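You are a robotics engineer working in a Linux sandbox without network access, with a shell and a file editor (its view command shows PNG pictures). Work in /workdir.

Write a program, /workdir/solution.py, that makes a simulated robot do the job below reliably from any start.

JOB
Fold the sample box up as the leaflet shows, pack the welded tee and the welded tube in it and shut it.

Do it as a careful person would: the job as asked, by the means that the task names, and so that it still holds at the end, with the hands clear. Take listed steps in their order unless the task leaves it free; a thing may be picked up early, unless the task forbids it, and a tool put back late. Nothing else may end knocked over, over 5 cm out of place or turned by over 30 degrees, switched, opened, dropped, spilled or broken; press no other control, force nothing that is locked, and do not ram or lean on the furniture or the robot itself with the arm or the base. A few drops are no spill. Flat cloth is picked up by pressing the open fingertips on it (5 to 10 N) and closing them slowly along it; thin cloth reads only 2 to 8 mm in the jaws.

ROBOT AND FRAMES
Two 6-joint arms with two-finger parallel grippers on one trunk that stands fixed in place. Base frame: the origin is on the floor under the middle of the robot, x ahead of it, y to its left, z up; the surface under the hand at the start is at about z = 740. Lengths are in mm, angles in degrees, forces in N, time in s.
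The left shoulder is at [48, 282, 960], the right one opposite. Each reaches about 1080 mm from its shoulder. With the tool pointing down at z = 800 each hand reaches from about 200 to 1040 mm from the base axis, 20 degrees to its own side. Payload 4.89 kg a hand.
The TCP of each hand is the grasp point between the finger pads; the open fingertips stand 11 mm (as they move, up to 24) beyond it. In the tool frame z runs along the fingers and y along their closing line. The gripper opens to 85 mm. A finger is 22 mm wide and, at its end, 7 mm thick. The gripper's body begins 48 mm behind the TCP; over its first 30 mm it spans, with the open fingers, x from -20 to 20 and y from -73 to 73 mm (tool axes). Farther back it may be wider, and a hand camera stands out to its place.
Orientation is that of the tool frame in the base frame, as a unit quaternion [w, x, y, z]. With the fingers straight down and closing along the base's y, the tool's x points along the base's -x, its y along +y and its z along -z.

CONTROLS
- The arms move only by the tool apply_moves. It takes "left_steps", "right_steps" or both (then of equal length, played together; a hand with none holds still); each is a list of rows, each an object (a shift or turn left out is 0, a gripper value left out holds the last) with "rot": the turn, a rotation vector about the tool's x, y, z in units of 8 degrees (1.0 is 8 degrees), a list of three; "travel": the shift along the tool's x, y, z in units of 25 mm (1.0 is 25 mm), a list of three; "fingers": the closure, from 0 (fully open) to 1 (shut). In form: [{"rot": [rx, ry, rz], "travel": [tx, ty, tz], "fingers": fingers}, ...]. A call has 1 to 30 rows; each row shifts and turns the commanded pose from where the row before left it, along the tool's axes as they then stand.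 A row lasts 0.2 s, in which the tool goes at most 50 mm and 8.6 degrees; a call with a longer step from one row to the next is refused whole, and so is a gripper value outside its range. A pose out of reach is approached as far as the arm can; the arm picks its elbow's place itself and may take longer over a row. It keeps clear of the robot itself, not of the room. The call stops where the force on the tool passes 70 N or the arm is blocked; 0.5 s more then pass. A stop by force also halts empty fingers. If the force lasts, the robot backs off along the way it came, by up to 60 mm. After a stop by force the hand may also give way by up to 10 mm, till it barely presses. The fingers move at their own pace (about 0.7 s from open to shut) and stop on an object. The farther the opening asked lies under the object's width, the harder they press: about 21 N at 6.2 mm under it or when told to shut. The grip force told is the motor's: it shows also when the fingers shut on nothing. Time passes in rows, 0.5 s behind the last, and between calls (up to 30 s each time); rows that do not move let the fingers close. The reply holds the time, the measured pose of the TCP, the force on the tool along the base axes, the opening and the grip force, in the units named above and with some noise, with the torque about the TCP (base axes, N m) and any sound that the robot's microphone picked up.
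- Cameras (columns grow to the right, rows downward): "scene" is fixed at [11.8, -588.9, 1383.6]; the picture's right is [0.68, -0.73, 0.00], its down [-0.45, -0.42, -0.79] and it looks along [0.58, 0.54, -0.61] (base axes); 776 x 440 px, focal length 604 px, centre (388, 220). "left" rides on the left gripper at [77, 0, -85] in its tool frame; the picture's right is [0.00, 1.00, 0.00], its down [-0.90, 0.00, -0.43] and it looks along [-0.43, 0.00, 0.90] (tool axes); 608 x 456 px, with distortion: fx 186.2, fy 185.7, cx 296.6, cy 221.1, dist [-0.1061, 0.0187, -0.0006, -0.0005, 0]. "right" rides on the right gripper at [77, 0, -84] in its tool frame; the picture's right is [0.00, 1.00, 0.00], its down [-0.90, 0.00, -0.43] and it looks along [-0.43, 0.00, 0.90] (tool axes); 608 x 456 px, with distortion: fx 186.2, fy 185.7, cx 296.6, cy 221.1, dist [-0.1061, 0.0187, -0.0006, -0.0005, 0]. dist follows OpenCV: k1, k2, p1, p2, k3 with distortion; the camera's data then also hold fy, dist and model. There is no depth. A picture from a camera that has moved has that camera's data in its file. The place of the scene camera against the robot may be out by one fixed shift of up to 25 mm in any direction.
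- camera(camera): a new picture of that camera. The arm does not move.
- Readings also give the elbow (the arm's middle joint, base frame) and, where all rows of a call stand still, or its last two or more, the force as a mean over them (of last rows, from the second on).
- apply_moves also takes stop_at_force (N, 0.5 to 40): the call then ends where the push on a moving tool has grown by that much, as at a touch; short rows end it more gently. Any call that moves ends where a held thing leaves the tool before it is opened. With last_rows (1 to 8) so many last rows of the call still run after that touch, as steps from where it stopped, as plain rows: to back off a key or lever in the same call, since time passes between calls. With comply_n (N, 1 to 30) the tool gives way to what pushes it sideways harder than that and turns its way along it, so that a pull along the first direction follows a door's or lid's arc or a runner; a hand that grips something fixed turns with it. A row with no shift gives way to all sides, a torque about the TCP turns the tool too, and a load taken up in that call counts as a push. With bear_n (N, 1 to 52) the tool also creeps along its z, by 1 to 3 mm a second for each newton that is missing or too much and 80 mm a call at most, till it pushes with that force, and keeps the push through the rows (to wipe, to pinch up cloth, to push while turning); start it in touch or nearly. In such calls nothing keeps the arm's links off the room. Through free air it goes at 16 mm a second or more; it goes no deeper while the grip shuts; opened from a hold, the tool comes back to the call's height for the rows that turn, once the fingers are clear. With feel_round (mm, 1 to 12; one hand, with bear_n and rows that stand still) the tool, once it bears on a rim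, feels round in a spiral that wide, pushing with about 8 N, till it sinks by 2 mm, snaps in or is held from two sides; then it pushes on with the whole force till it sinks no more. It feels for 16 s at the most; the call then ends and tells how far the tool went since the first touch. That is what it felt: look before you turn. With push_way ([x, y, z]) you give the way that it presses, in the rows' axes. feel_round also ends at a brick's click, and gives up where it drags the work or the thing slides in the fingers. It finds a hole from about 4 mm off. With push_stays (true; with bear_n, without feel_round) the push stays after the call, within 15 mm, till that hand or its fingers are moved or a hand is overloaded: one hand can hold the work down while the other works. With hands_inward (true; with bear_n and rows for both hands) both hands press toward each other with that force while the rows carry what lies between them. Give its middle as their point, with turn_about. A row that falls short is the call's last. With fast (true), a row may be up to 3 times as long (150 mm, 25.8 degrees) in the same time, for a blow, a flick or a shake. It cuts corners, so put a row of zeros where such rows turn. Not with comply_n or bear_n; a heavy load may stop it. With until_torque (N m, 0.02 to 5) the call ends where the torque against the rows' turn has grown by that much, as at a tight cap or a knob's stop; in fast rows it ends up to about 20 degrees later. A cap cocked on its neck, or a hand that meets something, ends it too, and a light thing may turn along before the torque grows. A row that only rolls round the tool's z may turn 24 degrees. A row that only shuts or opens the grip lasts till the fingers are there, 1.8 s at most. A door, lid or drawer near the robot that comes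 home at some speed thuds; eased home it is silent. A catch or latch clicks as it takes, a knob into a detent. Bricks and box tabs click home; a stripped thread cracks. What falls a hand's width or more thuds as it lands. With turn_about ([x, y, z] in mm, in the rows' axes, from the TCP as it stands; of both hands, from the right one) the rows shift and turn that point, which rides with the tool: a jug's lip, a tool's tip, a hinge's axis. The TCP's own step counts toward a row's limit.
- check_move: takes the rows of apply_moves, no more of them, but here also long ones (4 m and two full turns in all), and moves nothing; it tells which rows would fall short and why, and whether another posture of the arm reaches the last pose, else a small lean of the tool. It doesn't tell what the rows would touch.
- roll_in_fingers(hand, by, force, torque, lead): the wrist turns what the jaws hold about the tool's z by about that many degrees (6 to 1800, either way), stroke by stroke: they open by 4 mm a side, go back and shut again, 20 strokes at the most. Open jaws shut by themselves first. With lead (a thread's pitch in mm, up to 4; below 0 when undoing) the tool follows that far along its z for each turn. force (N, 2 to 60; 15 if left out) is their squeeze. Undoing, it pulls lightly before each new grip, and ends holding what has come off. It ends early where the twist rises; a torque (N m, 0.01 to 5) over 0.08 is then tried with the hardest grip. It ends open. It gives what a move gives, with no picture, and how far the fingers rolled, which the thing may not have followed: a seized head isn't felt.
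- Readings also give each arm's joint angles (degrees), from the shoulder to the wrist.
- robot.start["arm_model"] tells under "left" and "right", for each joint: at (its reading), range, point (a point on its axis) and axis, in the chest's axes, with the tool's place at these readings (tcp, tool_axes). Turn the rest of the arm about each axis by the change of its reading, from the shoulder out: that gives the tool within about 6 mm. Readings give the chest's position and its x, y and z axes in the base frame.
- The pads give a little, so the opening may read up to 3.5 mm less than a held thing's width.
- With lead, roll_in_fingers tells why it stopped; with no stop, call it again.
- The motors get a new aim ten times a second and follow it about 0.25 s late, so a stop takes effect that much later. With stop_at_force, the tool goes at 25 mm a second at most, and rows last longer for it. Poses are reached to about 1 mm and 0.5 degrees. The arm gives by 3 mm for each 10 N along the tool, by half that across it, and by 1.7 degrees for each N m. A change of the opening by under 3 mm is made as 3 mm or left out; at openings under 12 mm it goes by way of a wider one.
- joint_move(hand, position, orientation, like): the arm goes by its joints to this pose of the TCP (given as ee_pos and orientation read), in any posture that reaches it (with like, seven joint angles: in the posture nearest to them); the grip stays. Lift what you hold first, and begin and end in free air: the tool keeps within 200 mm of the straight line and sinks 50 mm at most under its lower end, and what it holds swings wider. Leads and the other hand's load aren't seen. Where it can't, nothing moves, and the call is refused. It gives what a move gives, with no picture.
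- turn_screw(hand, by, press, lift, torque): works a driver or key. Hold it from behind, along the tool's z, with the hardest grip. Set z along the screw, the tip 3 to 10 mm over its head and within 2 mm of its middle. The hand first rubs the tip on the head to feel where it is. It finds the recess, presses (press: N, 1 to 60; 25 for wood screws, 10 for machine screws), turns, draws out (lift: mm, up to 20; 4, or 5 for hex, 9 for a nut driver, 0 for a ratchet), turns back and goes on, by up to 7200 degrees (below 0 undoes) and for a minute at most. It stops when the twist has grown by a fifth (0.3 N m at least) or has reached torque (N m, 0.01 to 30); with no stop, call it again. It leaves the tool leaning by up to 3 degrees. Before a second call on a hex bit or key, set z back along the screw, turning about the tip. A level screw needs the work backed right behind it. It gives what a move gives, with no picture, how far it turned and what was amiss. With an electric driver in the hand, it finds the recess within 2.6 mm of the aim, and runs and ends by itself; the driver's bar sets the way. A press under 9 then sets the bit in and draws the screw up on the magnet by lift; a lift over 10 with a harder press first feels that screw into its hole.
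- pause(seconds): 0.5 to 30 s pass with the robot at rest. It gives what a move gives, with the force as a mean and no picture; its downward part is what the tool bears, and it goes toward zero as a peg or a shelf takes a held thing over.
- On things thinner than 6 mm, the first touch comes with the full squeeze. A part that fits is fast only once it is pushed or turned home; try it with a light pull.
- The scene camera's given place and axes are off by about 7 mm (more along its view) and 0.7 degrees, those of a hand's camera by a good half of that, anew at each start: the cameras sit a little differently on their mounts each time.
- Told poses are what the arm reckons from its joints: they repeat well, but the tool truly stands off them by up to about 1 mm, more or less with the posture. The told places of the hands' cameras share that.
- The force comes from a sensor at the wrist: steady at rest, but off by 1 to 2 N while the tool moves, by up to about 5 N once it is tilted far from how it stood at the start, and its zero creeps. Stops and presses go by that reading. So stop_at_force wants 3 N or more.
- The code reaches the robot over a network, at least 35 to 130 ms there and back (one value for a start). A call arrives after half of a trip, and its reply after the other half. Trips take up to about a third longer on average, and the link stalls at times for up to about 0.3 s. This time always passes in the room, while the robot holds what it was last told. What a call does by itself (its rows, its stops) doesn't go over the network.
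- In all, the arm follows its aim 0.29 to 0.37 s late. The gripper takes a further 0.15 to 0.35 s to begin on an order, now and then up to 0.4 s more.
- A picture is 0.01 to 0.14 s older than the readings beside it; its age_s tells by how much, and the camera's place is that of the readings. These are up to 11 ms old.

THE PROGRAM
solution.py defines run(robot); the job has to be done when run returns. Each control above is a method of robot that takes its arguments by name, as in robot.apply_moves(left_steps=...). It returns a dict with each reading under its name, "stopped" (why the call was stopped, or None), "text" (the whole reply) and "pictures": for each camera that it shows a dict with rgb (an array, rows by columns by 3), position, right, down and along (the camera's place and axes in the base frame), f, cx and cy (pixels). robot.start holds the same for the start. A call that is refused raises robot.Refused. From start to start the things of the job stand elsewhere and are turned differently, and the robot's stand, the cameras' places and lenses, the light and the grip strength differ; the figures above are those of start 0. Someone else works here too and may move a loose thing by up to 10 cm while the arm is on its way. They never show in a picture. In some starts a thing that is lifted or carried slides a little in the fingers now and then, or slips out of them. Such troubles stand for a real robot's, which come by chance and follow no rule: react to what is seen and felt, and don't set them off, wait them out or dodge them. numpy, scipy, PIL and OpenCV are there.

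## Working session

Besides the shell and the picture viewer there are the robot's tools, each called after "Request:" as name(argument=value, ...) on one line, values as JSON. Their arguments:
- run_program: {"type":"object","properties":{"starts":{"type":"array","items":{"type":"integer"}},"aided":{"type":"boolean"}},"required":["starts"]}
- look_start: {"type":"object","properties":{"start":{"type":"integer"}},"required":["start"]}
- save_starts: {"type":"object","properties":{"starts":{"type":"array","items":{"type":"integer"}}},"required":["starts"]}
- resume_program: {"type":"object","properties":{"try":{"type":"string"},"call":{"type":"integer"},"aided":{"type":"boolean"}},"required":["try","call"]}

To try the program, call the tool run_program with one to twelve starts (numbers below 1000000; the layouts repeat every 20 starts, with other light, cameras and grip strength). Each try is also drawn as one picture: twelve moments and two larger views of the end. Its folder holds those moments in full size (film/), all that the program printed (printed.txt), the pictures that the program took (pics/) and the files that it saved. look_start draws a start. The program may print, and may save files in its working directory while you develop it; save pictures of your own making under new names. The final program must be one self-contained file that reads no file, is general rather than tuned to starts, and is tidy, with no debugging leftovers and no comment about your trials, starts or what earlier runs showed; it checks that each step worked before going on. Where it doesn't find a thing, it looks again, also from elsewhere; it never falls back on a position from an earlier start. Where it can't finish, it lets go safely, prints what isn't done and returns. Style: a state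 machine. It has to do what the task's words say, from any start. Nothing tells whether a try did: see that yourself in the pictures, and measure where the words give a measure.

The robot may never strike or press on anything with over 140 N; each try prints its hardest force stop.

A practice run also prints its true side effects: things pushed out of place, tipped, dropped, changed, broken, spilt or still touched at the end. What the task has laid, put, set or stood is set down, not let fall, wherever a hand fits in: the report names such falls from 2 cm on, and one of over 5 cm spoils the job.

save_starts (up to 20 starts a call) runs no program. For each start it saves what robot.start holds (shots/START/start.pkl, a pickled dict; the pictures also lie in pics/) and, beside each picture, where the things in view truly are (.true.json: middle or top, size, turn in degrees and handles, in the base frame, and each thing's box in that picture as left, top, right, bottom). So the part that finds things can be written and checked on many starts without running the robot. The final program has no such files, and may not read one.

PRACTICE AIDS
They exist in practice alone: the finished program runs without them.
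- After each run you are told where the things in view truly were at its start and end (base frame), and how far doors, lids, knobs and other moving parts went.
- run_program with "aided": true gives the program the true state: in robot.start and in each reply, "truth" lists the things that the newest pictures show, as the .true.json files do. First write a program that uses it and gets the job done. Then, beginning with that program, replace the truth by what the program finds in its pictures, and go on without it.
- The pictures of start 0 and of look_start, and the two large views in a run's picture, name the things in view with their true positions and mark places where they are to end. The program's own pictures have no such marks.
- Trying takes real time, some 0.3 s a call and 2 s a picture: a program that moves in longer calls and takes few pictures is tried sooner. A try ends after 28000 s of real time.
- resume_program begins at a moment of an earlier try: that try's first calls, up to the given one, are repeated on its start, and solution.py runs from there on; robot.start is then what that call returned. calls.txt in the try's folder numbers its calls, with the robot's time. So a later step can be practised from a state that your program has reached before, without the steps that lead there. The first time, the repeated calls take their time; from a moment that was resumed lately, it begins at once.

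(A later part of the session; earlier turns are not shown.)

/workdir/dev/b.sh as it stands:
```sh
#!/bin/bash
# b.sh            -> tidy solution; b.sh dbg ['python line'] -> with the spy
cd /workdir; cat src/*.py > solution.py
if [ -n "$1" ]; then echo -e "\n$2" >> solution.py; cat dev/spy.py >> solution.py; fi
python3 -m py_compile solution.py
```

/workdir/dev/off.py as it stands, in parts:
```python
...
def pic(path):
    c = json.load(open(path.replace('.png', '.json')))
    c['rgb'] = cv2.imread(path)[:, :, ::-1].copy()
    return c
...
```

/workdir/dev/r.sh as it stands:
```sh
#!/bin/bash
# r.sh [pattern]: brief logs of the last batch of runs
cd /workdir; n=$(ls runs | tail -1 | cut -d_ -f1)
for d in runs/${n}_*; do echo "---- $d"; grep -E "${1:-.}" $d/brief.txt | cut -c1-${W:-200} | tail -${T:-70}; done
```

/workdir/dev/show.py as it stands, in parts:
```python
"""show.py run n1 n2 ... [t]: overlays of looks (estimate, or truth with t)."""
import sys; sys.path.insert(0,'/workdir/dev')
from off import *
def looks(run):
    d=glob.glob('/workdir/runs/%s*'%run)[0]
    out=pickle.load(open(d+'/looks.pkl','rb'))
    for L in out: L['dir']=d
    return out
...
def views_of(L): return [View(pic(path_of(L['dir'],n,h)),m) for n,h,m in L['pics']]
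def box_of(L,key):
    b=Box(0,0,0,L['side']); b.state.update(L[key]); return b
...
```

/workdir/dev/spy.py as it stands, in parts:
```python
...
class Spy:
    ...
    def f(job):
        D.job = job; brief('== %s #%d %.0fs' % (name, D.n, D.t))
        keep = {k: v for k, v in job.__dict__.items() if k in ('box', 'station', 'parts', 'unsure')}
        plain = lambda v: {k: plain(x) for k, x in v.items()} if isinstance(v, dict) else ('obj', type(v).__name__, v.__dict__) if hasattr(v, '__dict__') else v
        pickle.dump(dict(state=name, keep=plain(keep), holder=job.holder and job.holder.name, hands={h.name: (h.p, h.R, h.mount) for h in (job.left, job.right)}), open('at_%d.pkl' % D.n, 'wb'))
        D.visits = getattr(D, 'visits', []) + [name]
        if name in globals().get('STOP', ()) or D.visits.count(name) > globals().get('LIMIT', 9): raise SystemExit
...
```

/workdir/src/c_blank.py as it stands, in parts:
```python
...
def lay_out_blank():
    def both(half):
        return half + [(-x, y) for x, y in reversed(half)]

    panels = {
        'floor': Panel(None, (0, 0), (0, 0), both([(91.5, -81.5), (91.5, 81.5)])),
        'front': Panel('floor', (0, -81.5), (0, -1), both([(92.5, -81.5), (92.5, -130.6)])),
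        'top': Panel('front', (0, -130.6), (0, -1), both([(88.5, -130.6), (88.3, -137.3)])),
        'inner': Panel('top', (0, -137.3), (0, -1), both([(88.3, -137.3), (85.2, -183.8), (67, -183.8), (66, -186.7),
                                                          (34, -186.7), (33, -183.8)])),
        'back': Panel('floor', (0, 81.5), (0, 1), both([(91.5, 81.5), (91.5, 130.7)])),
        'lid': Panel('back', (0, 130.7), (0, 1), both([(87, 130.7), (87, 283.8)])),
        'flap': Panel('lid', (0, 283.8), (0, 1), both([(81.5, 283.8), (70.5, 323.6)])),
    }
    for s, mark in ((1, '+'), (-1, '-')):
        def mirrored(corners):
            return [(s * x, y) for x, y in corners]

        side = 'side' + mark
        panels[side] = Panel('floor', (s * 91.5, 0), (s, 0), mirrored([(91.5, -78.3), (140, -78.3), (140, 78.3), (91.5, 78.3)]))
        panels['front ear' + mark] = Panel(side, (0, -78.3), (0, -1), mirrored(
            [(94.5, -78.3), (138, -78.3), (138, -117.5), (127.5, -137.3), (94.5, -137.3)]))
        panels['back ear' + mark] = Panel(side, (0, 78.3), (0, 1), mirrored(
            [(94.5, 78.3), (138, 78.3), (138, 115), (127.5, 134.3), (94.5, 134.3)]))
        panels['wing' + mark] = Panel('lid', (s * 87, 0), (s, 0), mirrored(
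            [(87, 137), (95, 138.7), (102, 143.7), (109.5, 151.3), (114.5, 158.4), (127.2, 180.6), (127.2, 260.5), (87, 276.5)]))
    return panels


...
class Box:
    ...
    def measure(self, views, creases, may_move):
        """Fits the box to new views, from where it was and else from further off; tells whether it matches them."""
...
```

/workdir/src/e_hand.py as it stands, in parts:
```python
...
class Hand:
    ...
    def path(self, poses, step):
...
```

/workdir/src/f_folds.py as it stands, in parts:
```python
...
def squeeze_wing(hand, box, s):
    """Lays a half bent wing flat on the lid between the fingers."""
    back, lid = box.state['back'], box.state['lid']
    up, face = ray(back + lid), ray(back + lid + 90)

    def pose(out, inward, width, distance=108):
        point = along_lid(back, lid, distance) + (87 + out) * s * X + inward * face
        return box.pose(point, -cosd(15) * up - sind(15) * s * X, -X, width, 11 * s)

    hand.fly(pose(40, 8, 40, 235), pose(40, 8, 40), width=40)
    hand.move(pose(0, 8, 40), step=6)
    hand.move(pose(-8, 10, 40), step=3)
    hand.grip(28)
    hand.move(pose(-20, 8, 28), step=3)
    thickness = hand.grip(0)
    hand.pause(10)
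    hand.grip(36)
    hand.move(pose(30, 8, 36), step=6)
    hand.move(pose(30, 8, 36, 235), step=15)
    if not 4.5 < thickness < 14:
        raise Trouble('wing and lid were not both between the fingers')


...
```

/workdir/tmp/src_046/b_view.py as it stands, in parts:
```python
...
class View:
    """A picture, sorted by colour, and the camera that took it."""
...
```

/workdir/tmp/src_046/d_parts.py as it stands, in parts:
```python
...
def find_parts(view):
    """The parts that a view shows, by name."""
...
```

```bash
cd /workdir; sed -i 's/if not 4.5 < thickness < 14/if not 4 < thickness < 14/' src/f_folds.py; cat > dev/v3.py <<'E'
"""each fold's expectation on the look after it (should pass) and the look before it (should be caught)"""
import sys; sys.path.insert(0,'/workdir/dev')
from show import *
def cases(P,T):
    d=lambda k: T[k]-P[k]
    for m in '+-':
        s='side'+m
        if d(s)>10 and T[s]<40: yield {s:22}
        if d(s)>40: yield {s:94,'front ear'+m:-38,'back ear'+m:-38}
        for e in ('back ear','front ear'):
            if d(e+m)>60: yield {e+m:84,s:86}
        w='wing'+m; L={k:P[k] for k in ('back','lid','flap')}
        if d(w)>30 and T[w]<80: yield L|{w:58}
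    if d('top')>8 and T['top']<30: yield {'top':14,'inner':8}
    if d('front')>60: yield {'front':89.5,'top':88,'inner':91.5}
    if d('flap')>6 and T['back']<3: yield {'lid':6,'flap':11}
    if d('back')>30 and T['lid']<60: yield {'back':48,'lid':36,'flap':5}
    if d('flap')>30 and T['lid']<60: yield {'back':36,'lid':30,'flap':53}
    if d('lid')>45: yield dict(back=88,lid=94,flap=86)
for run in sys.argv[1:]:
    Ls=looks(run)
    for P,L in zip(Ls,Ls[1:]):
        for exp in cases(P['truth'],L['truth']):
            out=[]
            for K in (L,P):
                b=box_of(K,'truth'); b.state.update(exp); ok=b.measure(views_of(K),tuple(exp),not b.state['back']>20)
                out.append(('' if ok else 'FAIL ')+' '.join('%.0f(%.0f)'%(b.state[k],K['truth'][k]) for k in exp))
            print(run[-2:],L['pics'][0][0],','.join(k.replace('ront ','').replace('ack ','') for k in exp),'|',' | '.join(out))
E
python3 dev/v3.py 046_start14 046_start2 046_start4
```

```text
14 115 side- | 23(22) | 1(0)
14 123 side-,fear-,bear- | 96(94) -39(-39) -39(-39) | 24(22) -0(0) -1(0)
14 155 side+ | 30(28) | -0(0)
14 163 side+,fear+,bear+ | 95(93) -35(-36) -36(-36) | 27(28) 2(0) 1(0)
14 186 bear+,side+ | 71(84) 83(82) | -35(-36) 94(93)
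14 186 bear-,side- | 82(83) 85(84) | -39(-39) 96(94)
14 208 fear+,side+ | 84(82) 88(86) | -35(-36) 83(82)
14 208 fear-,side- | 85(82) 89(87) | -39(-39) 85(84)
14 218 top,inner | 17(17) 3(4) | 2(-0) 0(-0)
14 253 front,top,inner | 90(89) 89(88) 92(91) | 3(1) 2(17) 17(4)
14 272 lid,flap | 6(6) 10(11) | 0(-0) -1(0)
14 286 back,lid,flap | 47(48) 37(36) 11(9) | -0(0) 7(6) 7(11)
14 297 back,lid,flap,wing- | 47(48) 37(36) 9(7) 59(58) | 47(48) 37(36) 10(9) -1(0)
14 320 back,lid,flap,wing+ | 45(45) 37(35) -5(1) 58(59) | 44(45) 36(36) 13(7) 3(0)
14 343 back,lid,flap | 38(39) 33(31) 55(53) | 43(43) 36(35) 47(5)
t2 98 side- | 22(21) | -0(0)
t2 107 side-,fear-,bear- | 96(94) -39(-38) -38(-38) | 22(21) 0(0) 1(0)
t2 126 side+ | 27(26) | -0(0)
t2 134 side+,fear+,bear+ | 96(94) -39(-39) -39(-39) | 26(26) 2(0) -3(0)
t2 156 bear+,side+ | 73(83) 84(83) | -39(-39) 96(94)
t2 156 bear-,side- | 85(82) 88(87) | -38(-38) 96(94)
t2 178 fear+,side+ | 88(82) 88(87) | -40(-39) 84(83)
t2 178 fear-,side- | 82(83) 89(88) | -38(-38) 88(87)
t2 188 top,inner | 16(15) 6(7) | -0(-0) 2(-0)
t2 222 front,top,inner | 89(89) 87(88) 92(92) | 3(1) 5(15) 15(7)
t2 241 lid,flap | 6(6) 10(11) | 0(-0) -1(0)
t2 255 back,lid,flap | 46(47) 42(40) 11(9) | 6(0) -1(6) 12(11)
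t2 265 back,lid,flap,wing- | 43(44) 41(40) 5(7) 57(58) | 46(47) 42(40) 10(9) -2(0)
t2 288 back,lid,flap,wing+ | 34(36) 41(39) 6(7) 66(58) | 41(42) 39(38) 5(7) 0(0)
t2 310 back,lid,flap | 26(32) 38(31) 58(54) | 33(35) 36(34) 19(7)
t4 115 side- | 20(20) | -0(0)
t4 123 side-,fear-,bear- | 96(94) -39(-38) -37(-38) | 20(20) 0(0) -0(0)
t4 153 side+ | 29(28) | 0(0)
t4 161 side+,fear+,bear+ | 95(94) -37(-38) -37(-38) | 28(28) 1(0) -2(0)
t4 183 bear+,side+ | 71(84) 84(82) | -37(-38) 95(94)
t4 183 bear-,side- | 86(84) 85(84) | -37(-38) 96(94)
t4 206 fear+,side+ | 86(82) 88(87) | -37(-38) 84(82)
t4 206 fear-,side- | 84(82) 88(87) | -38(-38) 86(84)
t4 216 top,inner | 18(13) 6(10) | -1(-0) 3(-0)
t4 250 front,top,inner | 89(89) 97(87) 91(92) | 2(1) 3(13) 20(10)
t4 270 lid,flap | 6(6) 9(11) | 0(-0) -1(0)
t4 284 back,lid,flap | 48(48) 32(32) 9(9) | -0(0) 6(6) 11(11)
t4 294 back,lid,flap,wing- | 47(47) 32(32) 5(6) 57(58) | 48(48) 32(32) 8(9) -2(0)
t4 317 back,lid,flap,wing+ | 36(37) 34(33) -0(1) 63(59) | 40(41) 32(32) 7(6) 1(0)
t4 340 back,lid,flap | 38(37) 18(20) 49(55) | 36(37) 29(29) 20(2)
t4 393 back,lid,flap | 90(88) 95(94) 86(86) | FAIL 88(37) 94(20) 86(55)
```

```bash
cd /workdir; dev/b.sh dbg "LIMIT=3"
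```

```text
(no output)
```

Request:
run_program(starts=[33,56,27,51], aided=true)

```text
start 33: the program ran to its end; ended at 120 s after 76 calls; force stops 0; side effects: none; picture: runs/047_start33/film.png
truly, at the start (base frame, mm): sample box middle [442.0, -124.0, 741.0], turned 21.0 degrees; welded tee middle [348.0, -379.0, 750.0], turned 144.0 degrees; sample box inside top [441.0, -123.0, 743.0], turned 21.0 degrees; welded tube middle [345.0, 311.0, 750.0], turned -29.0 degrees; sample box inner wall middle [501.0, -275.0, 741.0], turned to 0.0 degrees (shut 90.0, open 0.0); sample box right lid wing middle [464.0, 110.0, 741.0], turned to 0.0 degrees (shut 90.0, open 0.0); sample box wall top middle [491.0, -249.0, 741.0], turned to -0.0 degrees (shut 90.0, open 0.0); sample box front wall middle [481.0, -223.0, 741.0], turned to -0.0 degrees (shut 90.0, open 0.0); sample box right back ear middle [512.0, 16.0, 741.0], turned to 0.0 degrees (shut 90.0, open 0.0); sample box left front ear middle [373.0, -267.0, 741.0], turned to -0.0 degrees (shut 90.0, open 0.0); sample box lid middle [367.0, 69.0, 741.0], turned to 0.0 degrees (shut 90.0, open 0.0); sample box right front ear middle [589.0, -182.0, 741.0], turned to -0.0 degrees (shut 90.0, open 0.0); leaflet middle [716.0, -145.0, 873.0], turned -87.0 degrees; sample box lid flap middle [332.0, 159.0, 741.0], turned to 0.0 degrees (shut 90.0, open 0.0); sample box back wall middle [403.0, -25.0, 741.0], turned to -0.0 degrees (shut 90.0, open 0.0); sample box right side middle [550.0, -82.0, 741.0], turned to 0.0 degrees (shut 90.0, open 0.0)
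truly, at the end (base frame, mm): sample box middle [442.0, -124.0, 741.0], turned 21.0 degrees; welded tee middle [348.0, -379.0, 750.0], turned 144.0 degrees; sample box inside top [441.0, -123.0, 743.0], turned 21.0 degrees; welded tube middle [345.0, 311.0, 750.0], turned -29.0 degrees; sample box lid middle [367.0, 69.0, 741.0], turned to 0.0 degrees (shut 90.0, open 0.0); yellow plug middle [443.0, 577.0, 748.0], turned -90.0 degrees; sample box back wall middle [403.0, -25.0, 741.0], turned to -0.0 degrees (shut 90.0, open 0.0); sample box right lid wing middle [464.0, 110.0, 741.0], turned to 0.0 degrees (shut 90.0, open 0.0); sample box lid flap middle [332.0, 159.0, 741.0], turned to 0.0 degrees (shut 90.0, open 0.0); sample box left lid wing middle [267.0, 33.0, 741.0], turned to 0.0 degrees (shut 90.0, open 0.0); sample box right back ear middle [512.0, 16.0, 741.0], turned to 0.0 degrees (shut 90.0, open 0.0); sample box left back ear middle [296.0, -68.0, 741.0], turned to 0.0 degrees (shut 90.0, open 0.0); sample box right side middle [550.0, -82.0, 741.0], turned to 0.0 degrees (shut 90.0, open 0.0); sample box left side middle [334.0, -166.0, 741.0], turned to 0.0 degrees (shut 90.0, open 0.0); sample box front wall middle [481.0, -223.0, 741.0], turned to -0.0 degrees (shut 90.0, open 0.0); sample box right front ear middle [589.0, -182.0, 741.0], turned to -0.0 degrees (shut 90.0, open 0.0)
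truly, parts that move: sample box inner wall turns from 90 (shut) to 0 (open) degrees: 0 at the start, 0 to 0 on the way, 0 at the end; sample box right lid wing turns from 90 (shut) to 0 (open) degrees: 0 at the start, 0 to 0 on the way, 0 at the end; sample box wall top turns from 90 (shut) to 0 (open) degrees: -0 at the start, -0 to -0 on the way, -0 at the end; sample box front wall turns from 90 (shut) to 0 (open) degrees: -0 at the start, -0 to -0 on the way, -0 at the end; sample box right back ear turns from 90 (shut) to 0 (open) degrees: 0 at the start, 0 to 0 on the way, 0 at the end; sample box left front ear turns from 90 (shut) to 0 (open) degrees: -0 at the start, -0 to -0 on the way, -0 at the end; sample box lid turns from 90 (shut) to 0 (open) degrees: 0 at the start, 0 to 0 on the way, 0 at the end; sample box right front ear turns from 90 (shut) to 0 (open) degrees: -0 at the start, -0 to -0 on the way, -0 at the end
Could not make room for the folding: the tube is not to be seen.
Could not make room for the folding: the tube is not to be seen.
Could not make room for the folding: the tube is not to be seen.

start 56: the program ran to its end; ended at 1291 s after 534 calls; force stops 0; side effects: none; picture: runs/047_start56/film.png
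truly, at the start (base frame, mm): sample box middle [426.0, 16.0, 741.0], turned 9.0 degrees; welded tee middle [423.0, -209.0, 750.0], turned 172.0 degrees; sample box inside top [425.0, 18.0, 743.0], turned 9.0 degrees; welded tube middle [478.0, 397.0, 750.0], turned -27.0 degrees; sample box right front ear middle [557.0, -72.0, 741.0], turned to -0.0 degrees (shut 90.0, open 0.0); sample box inner wall middle [451.0, -143.0, 741.0], turned to 0.0 degrees (shut 90.0, open 0.0); sample box wall top middle [447.0, -116.0, 741.0], turned to -0.0 degrees (shut 90.0, open 0.0); leaflet middle [711.0, 12.0, 873.0], turned -86.0 degrees; sample box front wall middle [442.0, -89.0, 741.0], turned to -0.0 degrees (shut 90.0, open 0.0); sample box right lid wing middle [497.0, 241.0, 741.0], turned to 0.0 degrees (shut 90.0, open 0.0); sample box right side middle [540.0, 34.0, 741.0], turned to 0.0 degrees (shut 90.0, open 0.0); sample box lid flap middle [378.0, 316.0, 741.0], turned to 0.0 degrees (shut 90.0, open 0.0); sample box left front ear middle [328.0, -108.0, 741.0], turned to -0.0 degrees (shut 90.0, open 0.0); sample box right back ear middle [524.0, 139.0, 741.0], turned to 0.0 degrees (shut 90.0, open 0.0); sample box lid middle [393.0, 221.0, 741.0], turned to 0.0 degrees (shut 90.0, open 0.0); sample box left side middle [311.0, -2.0, 741.0], turned to 0.0 degrees (shut 90.0, open 0.0)
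truly, at the end (base frame, mm): sample box inside top [421.0, 1.0, 743.0], turned 3.0 degrees; sample box wall top middle [425.0, -79.0, 791.0], turned to 89.8 degrees (shut 90.0, open 0.0); sample box front wall middle [426.0, -82.0, 766.0], turned to 89.5 degrees (shut 90.0, open 0.0); sample box back wall middle [416.0, 82.0, 766.0], turned to 87.6 degrees (shut 90.0, open 0.0); sample box inner wall middle [425.0, -75.0, 766.0], turned to 90.7 degrees (shut 90.0, open 0.0); sample box lid flap middle [425.0, -71.0, 766.0], turned to 84.3 degrees (shut 90.0, open 0.0); sample box lid middle [421.0, 7.0, 788.0], turned to 93.9 degrees (shut 90.0, open 0.0); sample box right side middle [513.0, 5.0, 766.0], turned to 89.5 degrees (shut 90.0, open 0.0); sample box left lid wing middle [338.0, -1.0, 770.0], turned to 102.5 degrees (shut 90.0, open 0.0); sample box left side middle [330.0, -5.0, 766.0], turned to 89.9 degrees (shut 90.0, open 0.0); leaflet middle [711.0, 12.0, 873.0], turned -86.0 degrees
truly, parts that move: sample box right front ear turns from 90 (shut) to 0 (open) degrees: -0 at the start, -68.1 to 154.7 on the way, 89.6 at the end; sample box inner wall turns from 90 (shut) to 0 (open) degrees: 0 at the start, -3.4 to 109.1 on the way, 90.7 at the end; sample box wall top turns from 90 (shut) to 0 (open) degrees: -0 at the start, -0 to 98.2 on the way, 89.8 at the end; sample box front wall turns from 90 (shut) to 0 (open) degrees: -0 at the start, -0.2 to 90.5 on the way, 89.5 at the end; sample box right lid wing turns from 90 (shut) to 0 (open) degrees: 0 at the start, 0 to 172 on the way, 102.5 at the end; sample box right side turns from 90 (shut) to 0 (open) degrees: 0 at the start, 0 to 157.5 on the way, 89.5 at the end; sample box lid flap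 turns from 90 (shut) to 0 (open) degrees: 0 at the start, -6.9 to 98.6 on the way, 84.3 at the end; sample box left front ear turns from 90 (shut) to 0 (open) degrees: -0 at the start, -67.5 to 158 on the way, 89.6 at the end
Could not turn the back ears in: the crease of the back ear stands at 21 degrees.
Could not pack the tee and the tube: the tube is not between the fingers.
Could not shut the lid: the lid does not stay down.
Could not shut the lid: the lid does not stay down.
Could not shut the lid: the lid does not stay down.

start 27: the program ran to its end; ended at 1092 s after 431 calls; force stops 0; side effects: none; picture: runs/047_start27/film.png
truly, at the start (base frame, mm): sample box middle [576.0, -132.0, 741.0], turned 7.0 degrees; welded tee middle [535.0, -410.0, 750.0], turned 77.0 degrees; sample box inside top [576.0, -130.0, 743.0], turned 7.0 degrees; welded tube middle [510.0, 354.0, 750.0], turned -9.0 degrees; sample box lid flap middle [537.0, 170.0, 741.0], turned to 0.0 degrees (shut 90.0, open 0.0); sample box lid middle [549.0, 74.0, 741.0], turned to 0.0 degrees (shut 90.0, open 0.0); sample box right lid wing middle [654.0, 90.0, 741.0], turned to 0.0 degrees (shut 90.0, open 0.0); sample box left lid wing middle [444.0, 64.0, 741.0], turned to 0.0 degrees (shut 90.0, open 0.0); sample box back wall middle [562.0, -26.0, 741.0], turned to -0.0 degrees (shut 90.0, open 0.0); sample box right back ear middle [677.0, -12.0, 741.0], turned to 0.0 degrees (shut 90.0, open 0.0); sample box left back ear middle [447.0, -42.0, 741.0], turned to 0.0 degrees (shut 90.0, open 0.0); sample box inner wall middle [596.0, -292.0, 741.0], turned to 0.0 degrees (shut 90.0, open 0.0); sample box wall top middle [593.0, -265.0, 741.0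], turned to -0.0 degrees (shut 90.0, open 0.0); sample box front wall middle [589.0, -237.0, 741.0], turned to -0.0 degrees (shut 90.0, open 0.0); sample box left front ear middle [474.0, -253.0, 741.0], turned to -0.0 degrees (shut 90.0, open 0.0); leaflet middle [821.0, -49.0, 873.0], turned -89.0 degrees
truly, at the end (base frame, mm): sample box middle [530.0, -54.0, 741.0], turned 0.0 degrees; sample box inside top [530.0, -52.0, 743.0], turned 0.0 degrees; welded tube middle [648.0, -381.0, 750.0], turned 0.0 degrees; sample box wall top middle [529.0, -132.0, 791.0], turned to 88.9 degrees (shut 90.0, open 0.0); sample box lid flap middle [531.0, 82.0, 949.0], turned to 0.1 degrees (shut 90.0, open 0.0); sample box inner wall middle [530.0, -128.0, 767.0], turned to 90.3 degrees (shut 90.0, open 0.0); sample box front wall middle [529.0, -136.0, 766.0], turned to 89.4 degrees (shut 90.0, open 0.0); sample box right lid wing middle [636.0, 64.0, 858.0], turned to 19.2 degrees (shut 90.0, open 0.0); sample box lid middle [531.0, 70.0, 854.0], turned to 35.8 degrees (shut 90.0, open 0.0); sample box left lid wing middle [448.0, 53.0, 859.0], turned to 103.2 degrees (shut 90.0, open 0.0); sample box right side middle [622.0, -54.0, 766.0], turned to 89.4 degrees (shut 90.0, open 0.0); sample box left side middle [438.0, -53.0, 766.0], turned to 89.1 degrees (shut 90.0, open 0.0); sample box right back ear middle [595.0, 26.0, 766.0], turned to 86.3 degrees (shut 90.0, open 0.0); sample box left back ear middle [466.0, 27.0, 766.0], turned to 86.0 degrees (shut 90.0, open 0.0); sample box back wall middle [531.0, 45.0, 760.0], turned to 47.3 degrees (shut 90.0, open 0.0); leaflet middle [821.0, -49.0, 873.0], turned -89.0 degrees
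truly, parts that move: sample box lid flap turns from 90 (shut) to 0 (open) degrees: 0 at the start, -6.8 to 24.8 on the way, 0.1 at the end; sample box lid turns from 90 (shut) to 0 (open) degrees: 0 at the start, -0.3 to 65.3 on the way, 35.8 at the end; sample box right lid wing turns from 90 (shut) to 0 (open) degrees: 0 at the start, 0 to 105.1 on the way, 19.2 at the end; sample box left lid wing turns from 90 (shut) to 0 (open) degrees: 0 at the start, -0.3 to 172 on the way, 103.2 at the end; sample box back wall turns from 90 (shut) to 0 (open) degrees: -0 at the start, -0 to 90.5 on the way, 47.3 at the end; sample box right back ear turns from 90 (shut) to 0 (open) degrees: 0 at the start, -68 to 158.3 on the way, 86.3 at the end; sample box left back ear turns from 90 (shut) to 0 (open) degrees: 0 at the start, -69.8 to 156.8 on the way, 86 at the end; sample box inner wall turns from 90 (shut) to 0 (open) degrees: 0 at the start, -4.1 to 108 on the way, 90.3 at the end
Could not bend the lid's wings in: wing and lid were not both between the fingers.
Could not bend the lid's wings in: wing and lid were not both between the fingers.
Could not bend the lid's wings in: wing and lid were not both between the fingers.

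start 51: the program ran to its end; ended at 1303 s after 526 calls; force stops 0; side effects: none; picture: runs/047_start51/film.png
truly, at the start (base frame, mm): sample box middle [557.0, 40.0, 741.0], turned -13.0 degrees; welded tee middle [535.0, -240.0, 750.0], turned -29.0 degrees; sample box inside top [558.0, 42.0, 743.0], turned -13.0 degrees; welded tube middle [792.0, 351.0, 750.0], turned -170.0 degrees; sample box left lid wing middle [500.0, 269.0, 741.0], turned to 0.0 degrees (shut 90.0, open 0.0); sample box right front ear middle [647.0, -90.0, 741.0], turned to -0.0 degrees (shut 90.0, open 0.0); sample box lid middle [603.0, 243.0, 741.0], turned to 0.0 degrees (shut 90.0, open 0.0); sample box inner wall middle [522.0, -117.0, 741.0], turned to 0.0 degrees (shut 90.0, open 0.0); sample box wall top middle [528.0, -91.0, 741.0], turned to -0.0 degrees (shut 90.0, open 0.0); sample box lid flap middle [624.0, 337.0, 741.0], turned to 0.0 degrees (shut 90.0, open 0.0); sample box left back ear middle [467.0, 169.0, 741.0], turned to 0.0 degrees (shut 90.0, open 0.0); sample box back wall middle [580.0, 144.0, 741.0], turned to -0.0 degrees (shut 90.0, open 0.0); sample box front wall middle [534.0, -63.0, 741.0], turned to -0.0 degrees (shut 90.0, open 0.0); sample box right lid wing middle [707.0, 223.0, 741.0], turned to 0.0 degrees (shut 90.0, open 0.0); sample box right side middle [671.0, 15.0, 741.0], turned to 0.0 degrees (shut 90.0, open 0.0); leaflet middle [870.0, -19.0, 873.0], turned -94.0 degrees
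truly, at the end (base frame, mm): sample box inside top [572.0, 11.0, 743.0], turned 2.0 degrees; sample box wall top middle [575.0, -69.0, 791.0], turned to 88.9 degrees (shut 90.0, open 0.0); sample box back wall middle [568.0, 92.0, 766.0], turned to 87.6 degrees (shut 90.0, open 0.0); sample box front wall middle [575.0, -72.0, 766.0], turned to 89.5 degrees (shut 90.0, open 0.0); sample box inner wall middle [574.0, -66.0, 767.0], turned to 91.7 degrees (shut 90.0, open 0.0); sample box lid flap middle [574.0, -61.0, 767.0], turned to 84.4 degrees (shut 90.0, open 0.0); sample box lid middle [571.0, 17.0, 789.0], turned to 93.9 degrees (shut 90.0, open 0.0); sample box right side middle [663.0, 13.0, 766.0], turned to 89.5 degrees (shut 90.0, open 0.0); sample box left lid wing middle [489.0, 11.0, 770.0], turned to 102.6 degrees (shut 90.0, open 0.0); sample box left side middle [480.0, 6.0, 766.0], turned to 89.5 degrees (shut 90.0, open 0.0); leaflet middle [870.0, -19.0, 873.0], turned -94.0 degrees
truly, parts that move: sample box left lid wing turns from 90 (shut) to 0 (open) degrees: 0 at the start, 0 to 172 on the way, 102.6 at the end; sample box right front ear turns from 90 (shut) to 0 (open) degrees: -0 at the start, -63.1 to 157 on the way, 89.6 at the end; sample box lid turns from 90 (shut) to 0 (open) degrees: 0 at the start, -0.3 to 93.9 on the way, 93.9 at the end; sample box inner wall turns from 90 (shut) to 0 (open) degrees: 0 at the start, -4.1 to 110 on the way, 91.7 at the end; sample box wall top turns from 90 (shut) to 0 (open) degrees: -0 at the start, -0 to 98.5 on the way, 88.9 at the end; sample box lid flap turns from 90 (shut) to 0 (open) degrees: 0 at the start, -6.2 to 98.7 on the way, 84.4 at the end; sample box left back ear turns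 from 90 (shut) to 0 (open) degrees: 0 at the start, -68 to 158.1 on the way, 89.4 at the end; sample box back wall turns from 90 (shut) to 0 (open) degrees: -0 at the start, -0 to 90.5 on the way, 87.6 at the end
Could not bend the lid's wings in: the crease of the wing stands at 30 degrees.
Could not bend the lid's wings in: the crease of the wing stands at 22 degrees.
Could not shut the lid: the lid does not stay down.
Could not shut the lid: the lid does not stay down.
Could not shut the lid: the lid does not stay down.
```

```bash
cd /workdir; W=230 dev/r.sh "TROUBLE|FAIL|^end|Error|line|station|force on|part t"
```

```text
---- runs/047_start27
station 518 -30 -0.0 q1.00 [-0.1 -1.4  2.  -0.1  0.5 -0.4] [  2.5  -2.9 -10.   -0.6  -0.2  -0.1]
#39 part tube m0.99 511 355 171 err 1 1 0
#53 part tube m0.98 575 -132 180 err 1 1 0
#60 part tube m0.99 576 -132 180 err 2 0 0
#72 part tube m0.97 648 -380 180 err -0 0 0
#357 TROUBLE wing and lid were not both between the fingers
#391 TROUBLE wing and lid were not both between the fingers
#425 TROUBLE wing and lid were not both between the fingers
end #431 1092s x=530 y=-54 yaw=0 side-=89 side+=89 front=89 back=47 top=89 inner=90 lid=36 flap=0 wing-=103 wing+=19 fe-=90 fe+=90 be-=86 be+=86
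---- runs/047_start33
station 416 -30 0.0 q0.99 [-2.2  4.1 -2.   0.1  0.2  0.2] [-1.5  2.   0.5  0.1  0.2  0.1]
#42 TROUBLE the tube is not to be seen
#56 TROUBLE the tube is not to be seen
#72 TROUBLE the tube is not to be seen
end #76 120s x=442 y=-124 yaw=21 side-=0 side+=0 front=-0 back=-0 top=-0 inner=0 lid=0 flap=0 wing-=0 wing+=0 fe-=-0 fe+=-0 be-=0 be+=0
---- runs/047_start51
station 566 0 -0.1 q0.99 [ 4.9  4.2 -6.7  0.2  0.4 -0.2] [ 1.9  0.4 -2.4 -0.3  0.  -0.2]
#37 part tee m0.99 533 -238 153 err -2 2 2
#48 part tee m0.99 656 -262 180 err -2 -0 0
#58 part tube m0.88 794 351 11 err 2 -0 1
#72 part tube m0.96 472 -261 180 err -0 0 0
#329 TROUBLE the crease of the wing stands at 30 degrees
#350 903s look B q0.52 FAIL 570,14/-1.7 x-0.1 y-3.4 yaw-3.7 back=45(47) lid=36(30) flap=-15(1) wing+=58(50)
#352 TROUBLE the crease of the wing stands at 22 degrees
#396 part tee m1.00 657 -260 180 err -1 0 0
#398 part tee m0.99 656 -260 180 err -2 0 0
#411 part tube m0.94 472 -261 178 err -2 0 -2
#413 part tube m0.95 472 -261 181 err -1 0 1
#425 part tube m0.98 572 -15 1 err 1 0 -1
#427 part tee m0.99 570 40 183 err 0 0 1
#456 TROUBLE the lid does not stay down
#488 TROUBLE the lid does not stay down
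#520 TROUBLE the lid does not stay down
end #526 1303s x=572 y=10 yaw=2 side-=90 side+=90 front=90 back=88 top=89 inner=92 lid=94 flap=84 wing-=103 wing+=102 fe-=90 fe+=90 be-=89 be+=89
---- runs/047_start56
station 415 0 -0.2 q1.00 [ 1.1 -0.8 -3.9  0.1 -0.  -0.1] [-2.8 -3.2 -1.5 -0.4 -0.1 -0.1]
#38 part tee m0.96 422 -210 171 err -1 -1 -1
#49 part tee m1.00 322 -262 180 err -2 -0 0
#57 part tube m0.99 477 398 153 err -1 1 -0
#70 part tube m0.96 500 -262 180 err -6 -2 0
#187 TROUBLE the crease of the back ear stands at 21 degrees
#384 part tee m0.99 322 -262 180 err -2 -0 0
#386 part tee m0.99 322 -262 179 err -2 -0 -1
#399 part tube m0.99 504 -262 180 err -2 -1 0
#401 part tube m0.99 504 -262 180 err -2 -1 0
#405 TROUBLE the tube is not between the fingers
#414 part tee m0.99 418 29 3 err -0 0 -0
#418 part tube m0.96 504 -182 178 err -2 -0 -2
#421 part tube m0.97 504 -182 178 err -2 -1 -2
#433 part tee m0.99 419 28 4 err 1 -1 1
#435 part tube m0.99 424 -24 3 err 1 -1 0
#463 TROUBLE the lid does not stay down
#495 TROUBLE the lid does not stay down
#528 TROUBLE the lid does not stay down
end #534 1291s x=421 y=0 yaw=3 side-=90 side+=90 front=90 back=88 top=90 inner=91 lid=94 flap=84 wing-=102 wing+=102 fe-=90 fe+=90 be-=89 be+=89
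```

```bash
cd /workdir; sed -n '/== back_wall/,$p' runs/047_start27/brief.txt | cut -c1-150 | head -14; grep -E "^#(32[0-9]|33[0-9]|34[0-9]|35[0-9]) " runs/047_start27/log.txt | cut -c1-130 | tail -32; grep -E "look FB" runs/047_start{51,56}/brief.txt | cut -d: -f2 | cut -c1-150
```

```text
== back_wall #279 663s
#284 673s look F q0.85 525,-37/-1.2 x-1.2 y-0.0 yaw-0.2 
#289 686s look B q0.85 528,-36/-0.7 x+1.6 y+0.5 yaw+0.3 
#299 711s look B q0.83 528,-37/-0.8 x+0.8 y+0.7 yaw+0.2 lid=6(6) flap=9(10)
#313 769s look B q0.87 528,-37/-0.8 x+0.8 y+0.7 yaw+0.2 back=47(48) lid=36(35) flap=8(9)
== wings #313 769s
#323 798s look B q0.85 528,-37/-0.8 x-0.2 y+0.7 yaw+0.2 back=47(48) lid=36(35) flap=3(4) wing-=61(58)
#328 809s fold.squeeze_wing l tip -82 119 143 F 1 1 0 w29 oF -4 3 39 | lid=36 wing-=120 @529,-38,741/-1/0 ['stopped in row 4 (left hand): the held thi
#336 838s look B q0.64 528,-37/-0.8 x-1.2 y+0.7 yaw+0.2 back=44(45) lid=41(35) flap=-22(4) wing-=120(103)
#347 869s look B q0.74 528,-37/-0.8 x-2.2 y+0.7 yaw-0.8 back=47(48) lid=43(36) flap=-25(0) wing+=40(59)
#357 TROUBLE wing and lid were not both between the fingers
#361 906s back_off.retreat r tip -4 -40 23 F -1 2 -2 w70 oF -1 -0 -0 | back=47 @528,-43,741/0/0 ['stopped in row 6 (right hand): the held thing left t
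== wings #363 910s
#365 914s look F q0.80 528,-43/-0.3 x-0.5 y-0.1 yaw-0.3 back=48(47) lid=32(34) flap=-25(0) wing+=23(20)
#329 810s fold.squeeze_wing l tip -79 120 143 F -3 2 -0 w28 oF -4 2 39 | wing-=125 
#330 817s squeeze_wing.grip l tip -77 121 142 F -1 3 3 w6 oF -3 2 39 | back=46 lid=40 wing-=172 
#331 pause | 
#332 830s squeeze_wing.grip l tip -77 120 143 F 1 2 -0 w36 oF -4 2 39 | lid=35 wing-=123 
#333 832s fold.squeeze_wing l tip -127 120 142 F 3 1 0 w36 oF -4 2 39 | wing-=103 
#334 835s fold.squeeze_wing l tip -127 135 268 F 1 2 0 w36 oF -4 2 39 |  
#335 838s go_to_post.fly l tip 22 308 259 F 1 0 0 w85 oF -4 2 39 |  
#336 838s look B q0.64 528,-37/-0.8 x-1.2 y+0.7 yaw+0.2 back=44(45) lid=41(35) flap=-22(4) wing-=120(103)
#337 842s twist_wing.fly l tip 116 131 212 F 1 1 0 w70 oF -4 2 39 |  
#338 842s twist_wing.fly l tip 115 130 214 F 0 0 1 w70 oF -3 2 39 |  
#339 846s slip_in.touch l tip 115 125 150 F 1 1 1 w70 oF -4 1 39 |  
#340 849s pinch.grip l tip 115 124 141 F -1 -0 0 w3 oF -3 2 39 | lid=37 @530,-38,741/-1/0 
#341 854s fold.twist_wing l tip 82 98 144 F 5 -0 -0 w3 oF -4 2 39 | back=48 flap=-7 wing+=105 @529,-38,741/-1/0 
#342 pause | 
#343 860s fold.twist_wing l tip 101 100 143 F -0 0 1 w3 oF -4 2 39 | flap=0 wing+=60 @529,-38,741/0/0 
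#344 862s twist_wing.grip l tip 101 101 144 F 0 1 -0 w22 oF -4 2 39 |  
#345 865s fold.twist_wing l tip 101 112 273 F -0 1 0 w22 oF -4 2 39 |  
#346 869s go_to_post.fly l tip 20 308 260 F 1 -0 -0 w85 oF -4 2 39 | @530,-38,741/0/0 
#347 869s look B q0.74 528,-37/-0.8 x-2.2 y+0.7 yaw-0.8 back=47(48) lid=43(36) flap=-25(0) wing+=40(59)
#348 872s squeeze_wing.fly l tip 137 107 143 F -1 -0 0 w40 oF -4 2 39 |  
#349 874s fold.squeeze_wing l tip 98 107 142 F 1 1 -0 w40 oF -4 2 39 | lid=36 
#350 876s fold.squeeze_wing l tip 94 105 144 F 11 1 -0 w40 oF -7 4 40 | back=50 @528,-37,741/1/0 
#351 878s squeeze_wing.grip l tip 89 105 141 F -0 0 -0 w28 oF -6 4 39 | lid=38 wing+=48 
#352 880s fold.squeeze_wing l tip 78 107 142 F 0 1 0 w28 oF -6 4 38 |  
#353 882s squeeze_wing.grip l tip 77 109 144 F -1 3 2 w3 oF -6 4 39 | back=57 lid=34 wing+=4 @529,-37,741/0/0 
#354 pause | 
#355 895s squeeze_wing.grip l tip 77 107 143 F -0 0 0 w36 oF -5 3 38 | back=52 wing+=19 
#356 898s fold.squeeze_wing l tip 128 107 142 F -1 -1 0 w36 oF -4 3 39 | back=48 
#357 900s fold.squeeze_wing l tip 127 108 269 F -1 -0 -1 w36 oF -4 3 39 |  
#357 TROUBLE wing and lid were not both between the fingers
#358 pause | 
#359 904s retreat.grip l tip 127 108 271 F -1 -1 -1 w50 oF -4 3 39 |  
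#393 1003s look FB q0.89 571,11/2.1 x-0.5 y+0.4 yaw+0.1 back=37(37) lid=31(31) flap=56(53) wing+=102(103) wing-=111(103)
#431 1077s look FB q0.88 571,11/2.2 x-0.1 y+0.5 yaw+0.2 back=37(37) lid=31(31) flap=55(53)
#456 1145s look FB q0.82 571,11/2.2 x+0.4 y+0.6 yaw+0.2 back=89(88) lid=87(94) flap=67(86)
#467 1159s look FB q0.82 571,11/2.1 x+0.4 y+0.5 yaw+0.1 back=90(88) lid=87(94) flap=67(86)
#488 1219s look FB q0.81 571,10/2.1 x+0.4 y+0.2 yaw+0.1 back=90(88) lid=87(94) flap=67(84)
#499 1233s look FB q0.82 571,10/2.1 x+0.3 y+0.3 yaw+0.1 back=90(88) lid=87(94) flap=67(84)
#520 1293s look FB q0.82 572,10/2.0 x-0.2 y+0.1 yaw+0.0 back=90(88) lid=87(94) flap=67(84)
#381 963s look FB q0.91 419,1/3.3 x-2.2 y-0.6 yaw-0.7 back=40(41) lid=35(34) flap=52(53) wing+=101(103) wing-=106(103)
#439 1066s look FB q0.87 419,2/3.3 x-2.0 y-0.4 yaw-0.7 back=40(41) lid=35(34) flap=50(53)
#463 1131s look FB q0.76 420,2/3.1 x-0.9 y+0.8 yaw+0.1 back=91(88) lid=86(94) flap=69(86)
#474 1145s look FB q0.77 420,2/3.0 x-0.9 y+0.7 yaw-0.0 back=91(88) lid=86(94) flap=68(86)
#495 1206s look FB q0.79 420,1/3.0 x-0.9 y+0.9 yaw-0.0 back=91(88) lid=86(94) flap=69(84)
#506 1220s look FB q0.80 420,1/2.9 x-0.9 y+0.8 yaw-0.1 back=90(88) lid=86(94) flap=69(84)
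#528 1281s look FB q0.82 420,0/2.9 x-0.6 y+0.2 yaw-0.1 back=90(88) lid=86(94) flap=69(84)
```

```bash
cd /workdir; grep -E "^#(17[5-9]|18[0-9]) " runs/047_start56/log.txt | cut -c1-150; echo; grep -E "^#(3[0-9]|4[0-2]) " runs/047_start33/log.txt | cut -c1-150; ls runs/047_start33/pics | grep png | sed -n '14,22p'
```

```text
#175 400s fold.bend_ear l tip 36 99 8 F -0 -0 -1 w45 oF -3 0 20 | be+=83 
#176 401s bend_ear.fly l tip 38 102 90 F -0 0 -0 w45 oF -2 0 20 |  
#177 405s go_to_post.fly l tip 37 145 171 F -0 -1 -0 w85 oF -3 0 20 |  
#178 405s look B q0.99 417,4/1.3 x-1.3 y-0.2 yaw+0.3 side+=85(84) be+=69(83)
#179 409s bend_ear.fly l tip -107 93 11 F 13 5 8 w54 oF -5 -1 20 | side-=82 fe-=-40 be-=-41 @417,3,741/3/0 
#180 410s bend_ear.fly l tip -111 91 8 F 13 4 8 w54 oF -6 -2 20 | @414,3,741/4/0 
#181 415s fold.bend_ear l tip -54 114 3 F -2 1 -1 w45 oF -6 -2 20 | side-=90 fe-=-38 be-=40 
#182 421s fold.bend_ear l tip -48 50 15 F 1 0 -1 w45 oF -5 -2 20 | side-=85 be-=158 @415,3,741/4/0 
#183 425s fold.bend_ear l tip -41 99 4 F 0 0 -0 w45 oF -5 -2 20 | be-=84 
#184 426s bend_ear.fly l tip -43 101 86 F 0 -1 -0 w45 oF -5 -2 20 |  
#185 427s bend_ear.fly l tip -38 101 90 F -0 -0 -0 w45 oF -5 -2 20 |  
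#186 431s go_to_post.fly l tip 38 145 170 F -0 0 -1 w85 oF -5 -2 20 | @415,4,741/4/0 
#187 431s look B q0.96 413,4/3.8 x-1.8 y+0.0 yaw-0.2 side-=86(85) be-=21(84)
#187 TROUBLE the crease of the back ear stands at 21 degrees
#188 pause | 
#189 435s back_off.retreat l tip 47 143 220 F -0 -0 -0 w85 oF -4 -1 20 |  

#31 52s go_to_post.fly r tip -12 -55 170 F -0 -1 1 w85 oF -0 -0 -0 |  
#32 52s look F q1.00 443,-124/21.4 x+0.9 y-0.0 yaw+0.4 
#33 55s go_to_post.fly l tip 246 607 260 F -1 -1 -1 w85 oF -1 -0 1 |  
#34 57s go_to_post.fly r tip -60 -177 170 F 1 0 0 w85 oF -1 -0 -1 |  
#36 61s find_part.fly r tip -19 107 129 F -0 -0 -0 w85 oF -1 -0 -1 |  
#38 64s find_part.fly r tip -51 23 189 F -0 -0 -0 w85 oF -0 -1 -0 |  
#40 67s find_part.fly r tip 14 190 189 F 1 -1 -0 w85 oF -0 -1 -0 |  
#41 68s find_part.fly r tip 14 192 191 F -0 -0 -0 w85 oF -0 -1 -0 |  
#42 TROUBLE the tube is not to be seen
031_right.png
033_right.png
037_right.png
040_right.png
044_right.png
046_right.png
049_right.png
052_right.png
060_right.png
```

```bash
cd /workdir; for d in runs/047_start{27,51,56} runs/046_start2; do echo $d; grep -E "bend_ear.fly" $d/log.txt | awk '$8<20' | cut -c1-130; done
cat > tmp/t.py <<'E'
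import sys; sys.path.insert(0,'/workdir/dev')
from off import *
for f in sorted(glob.glob('/workdir/runs/047_start33/pics/*t.png'))[:18]:
    v=View(pic(f),np.zeros(6)); print(f[-13:],[(n,round(p.match,2),np.round(list(p.state.values()))) for n,p in find_parts(v).items()])
E
python3 tmp/t.py; rm -f tmp/m.png; python3 dev/show.py 047_start27 336 365
```

```text
runs/047_start27
#193 421s bend_ear.fly l tip 111 92 7 F 1 1 1 w45 oF -3 2 20 | side+=85 
#200 445s bend_ear.fly l tip -111 92 6 F 0 0 0 w45 oF -3 3 20 |  
#217 488s bend_ear.fly r tip 110 -92 7 F -0 0 1 w45 oF -4 -1 41 |  
#218 489s bend_ear.fly r tip 112 -92 6 F -0 0 -0 w45 oF -4 -0 41 |  
#226 515s bend_ear.fly r tip -111 -93 6 F -0 -0 -0 w45 oF -4 0 40 |  
runs/047_start51
#175 402s bend_ear.fly l tip 113 92 7 F 0 1 0 w45 oF -3 -1 21 | side+=84 
#176 403s bend_ear.fly l tip 111 92 7 F 0 1 0 w45 oF -2 0 20 |  
#183 427s bend_ear.fly l tip -111 92 6 F 0 1 1 w45 oF -2 -0 21 |  
#200 473s bend_ear.fly r tip 112 -92 7 F 0 -0 1 w45 oF -5 -3 42 |  
#207 497s bend_ear.fly r tip -111 -93 5 F 0 -0 0 w45 oF -3 -2 40 |  
runs/047_start56
#171 384s bend_ear.fly l tip 112 92 5 F -0 -0 -0 w45 oF -3 0 20 |  
#172 385s bend_ear.fly l tip 111 92 7 F -0 -1 -0 w45 oF -3 0 20 |  
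#179 409s bend_ear.fly l tip -107 93 11 F 13 5 8 w54 oF -5 -1 20 | side-=82 fe-=-40 be-=-41 @417,3,741/3/0 
#180 410s bend_ear.fly l tip -111 91 8 F 13 4 8 w54 oF -6 -2 20 | @414,3,741/4/0 
#202 463s bend_ear.fly l tip -109 91 10 F 1 2 7 w46 oF -2 2 19 | side-=90 
#203 464s bend_ear.fly l tip -110 91 9 F 3 2 12 w48 oF -2 2 19 | side-=92 
#204 465s bend_ear.fly l tip -111 91 8 F 1 -0 15 w50 oF -2 1 19 |  
#222 510s bend_ear.fly r tip 111 -91 7 F 0 0 1 w45 oF -3 -5 41 |  
#223 511s bend_ear.fly r tip 111 -92 7 F 0 1 1 w45 oF -2 -5 40 |  
#230 536s bend_ear.fly r tip -110 -92 7 F 0 0 1 w45 oF -2 -4 40 |  
runs/046_start2
#144 339s bend_ear.fly l tip 112 91 5 F 1 1 -0 w45 oF -2 1 20 | side+=85 
#145 340s bend_ear.fly l tip 111 92 7 F 1 0 -0 w45 oF -2 1 20 |  
#150 358s bend_ear.fly l tip -111 92 7 F 0 1 -1 w45 oF -2 1 19 |  
#166 401s bend_ear.fly r tip 110 -91 8 F -0 -0 -0 w45 oF -2 -1 41 |  
#167 402s bend_ear.fly r tip 111 -93 7 F -1 1 -0 w45 oF -2 -1 41 |  
#172 421s bend_ear.fly r tip -111 -92 6 F 0 -1 0 w45 oF -2 -1 42 | @420,16,741/2/0 
/000_left.png [('tube', np.float64(0.96), array([343., 313., 153.])), ('tee', np.float64(0.97), array([ 347., -376.,  142.]))]
000_right.png [('tee', np.float64(0.99), array([ 346., -380.,  146.]))]
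/006_left.png [('tube', np.float64(0.96), array([342., 312., 154.]))]
007_right.png [('tee', np.float64(0.99), array([ 347., -379.,  145.]))]
/013_left.png [('tee', np.float64(0.97), array([ 347., -367.,  143.]))]
/015_left.png [('tube', np.float64(0.73), array([217.,  81., 220.]))]
/018_left.png []
/020_left.png [('tee', np.float64(0.98), array([ 346., -375.,  145.]))]
/023_left.png [('tube', np.float64(0.99), array([342., 312., 151.]))]
025_right.png [('tube', np.float64(0.88), array([243., -30.,  89.])), ('tee', np.float64(0.99), array([ 348., -379.,  144.]))]
028_right.png []
031_right.png [('tube', np.float64(0.74), array([217.,  82., 219.]))]
033_right.png [('tee', np.float64(0.97), array([ 348., -378.,  144.]))]
037_right.png [('tee', np.float64(1.0), array([ 347., -378.,  143.]))]
040_right.png [('tube', np.float64(0.88), array([244., -33.,  90.])), ('tee', np.float64(0.99), array([ 347., -378.,  143.]))]
044_right.png [('tee', np.float64(1.0), array([ 347., -378.,  143.]))]
046_right.png [('tee', np.float64(0.98), array([ 348., -378.,  143.]))]
049_right.png [('tee', np.float64(0.98), array([ 348., -379.,  144.]))]
```

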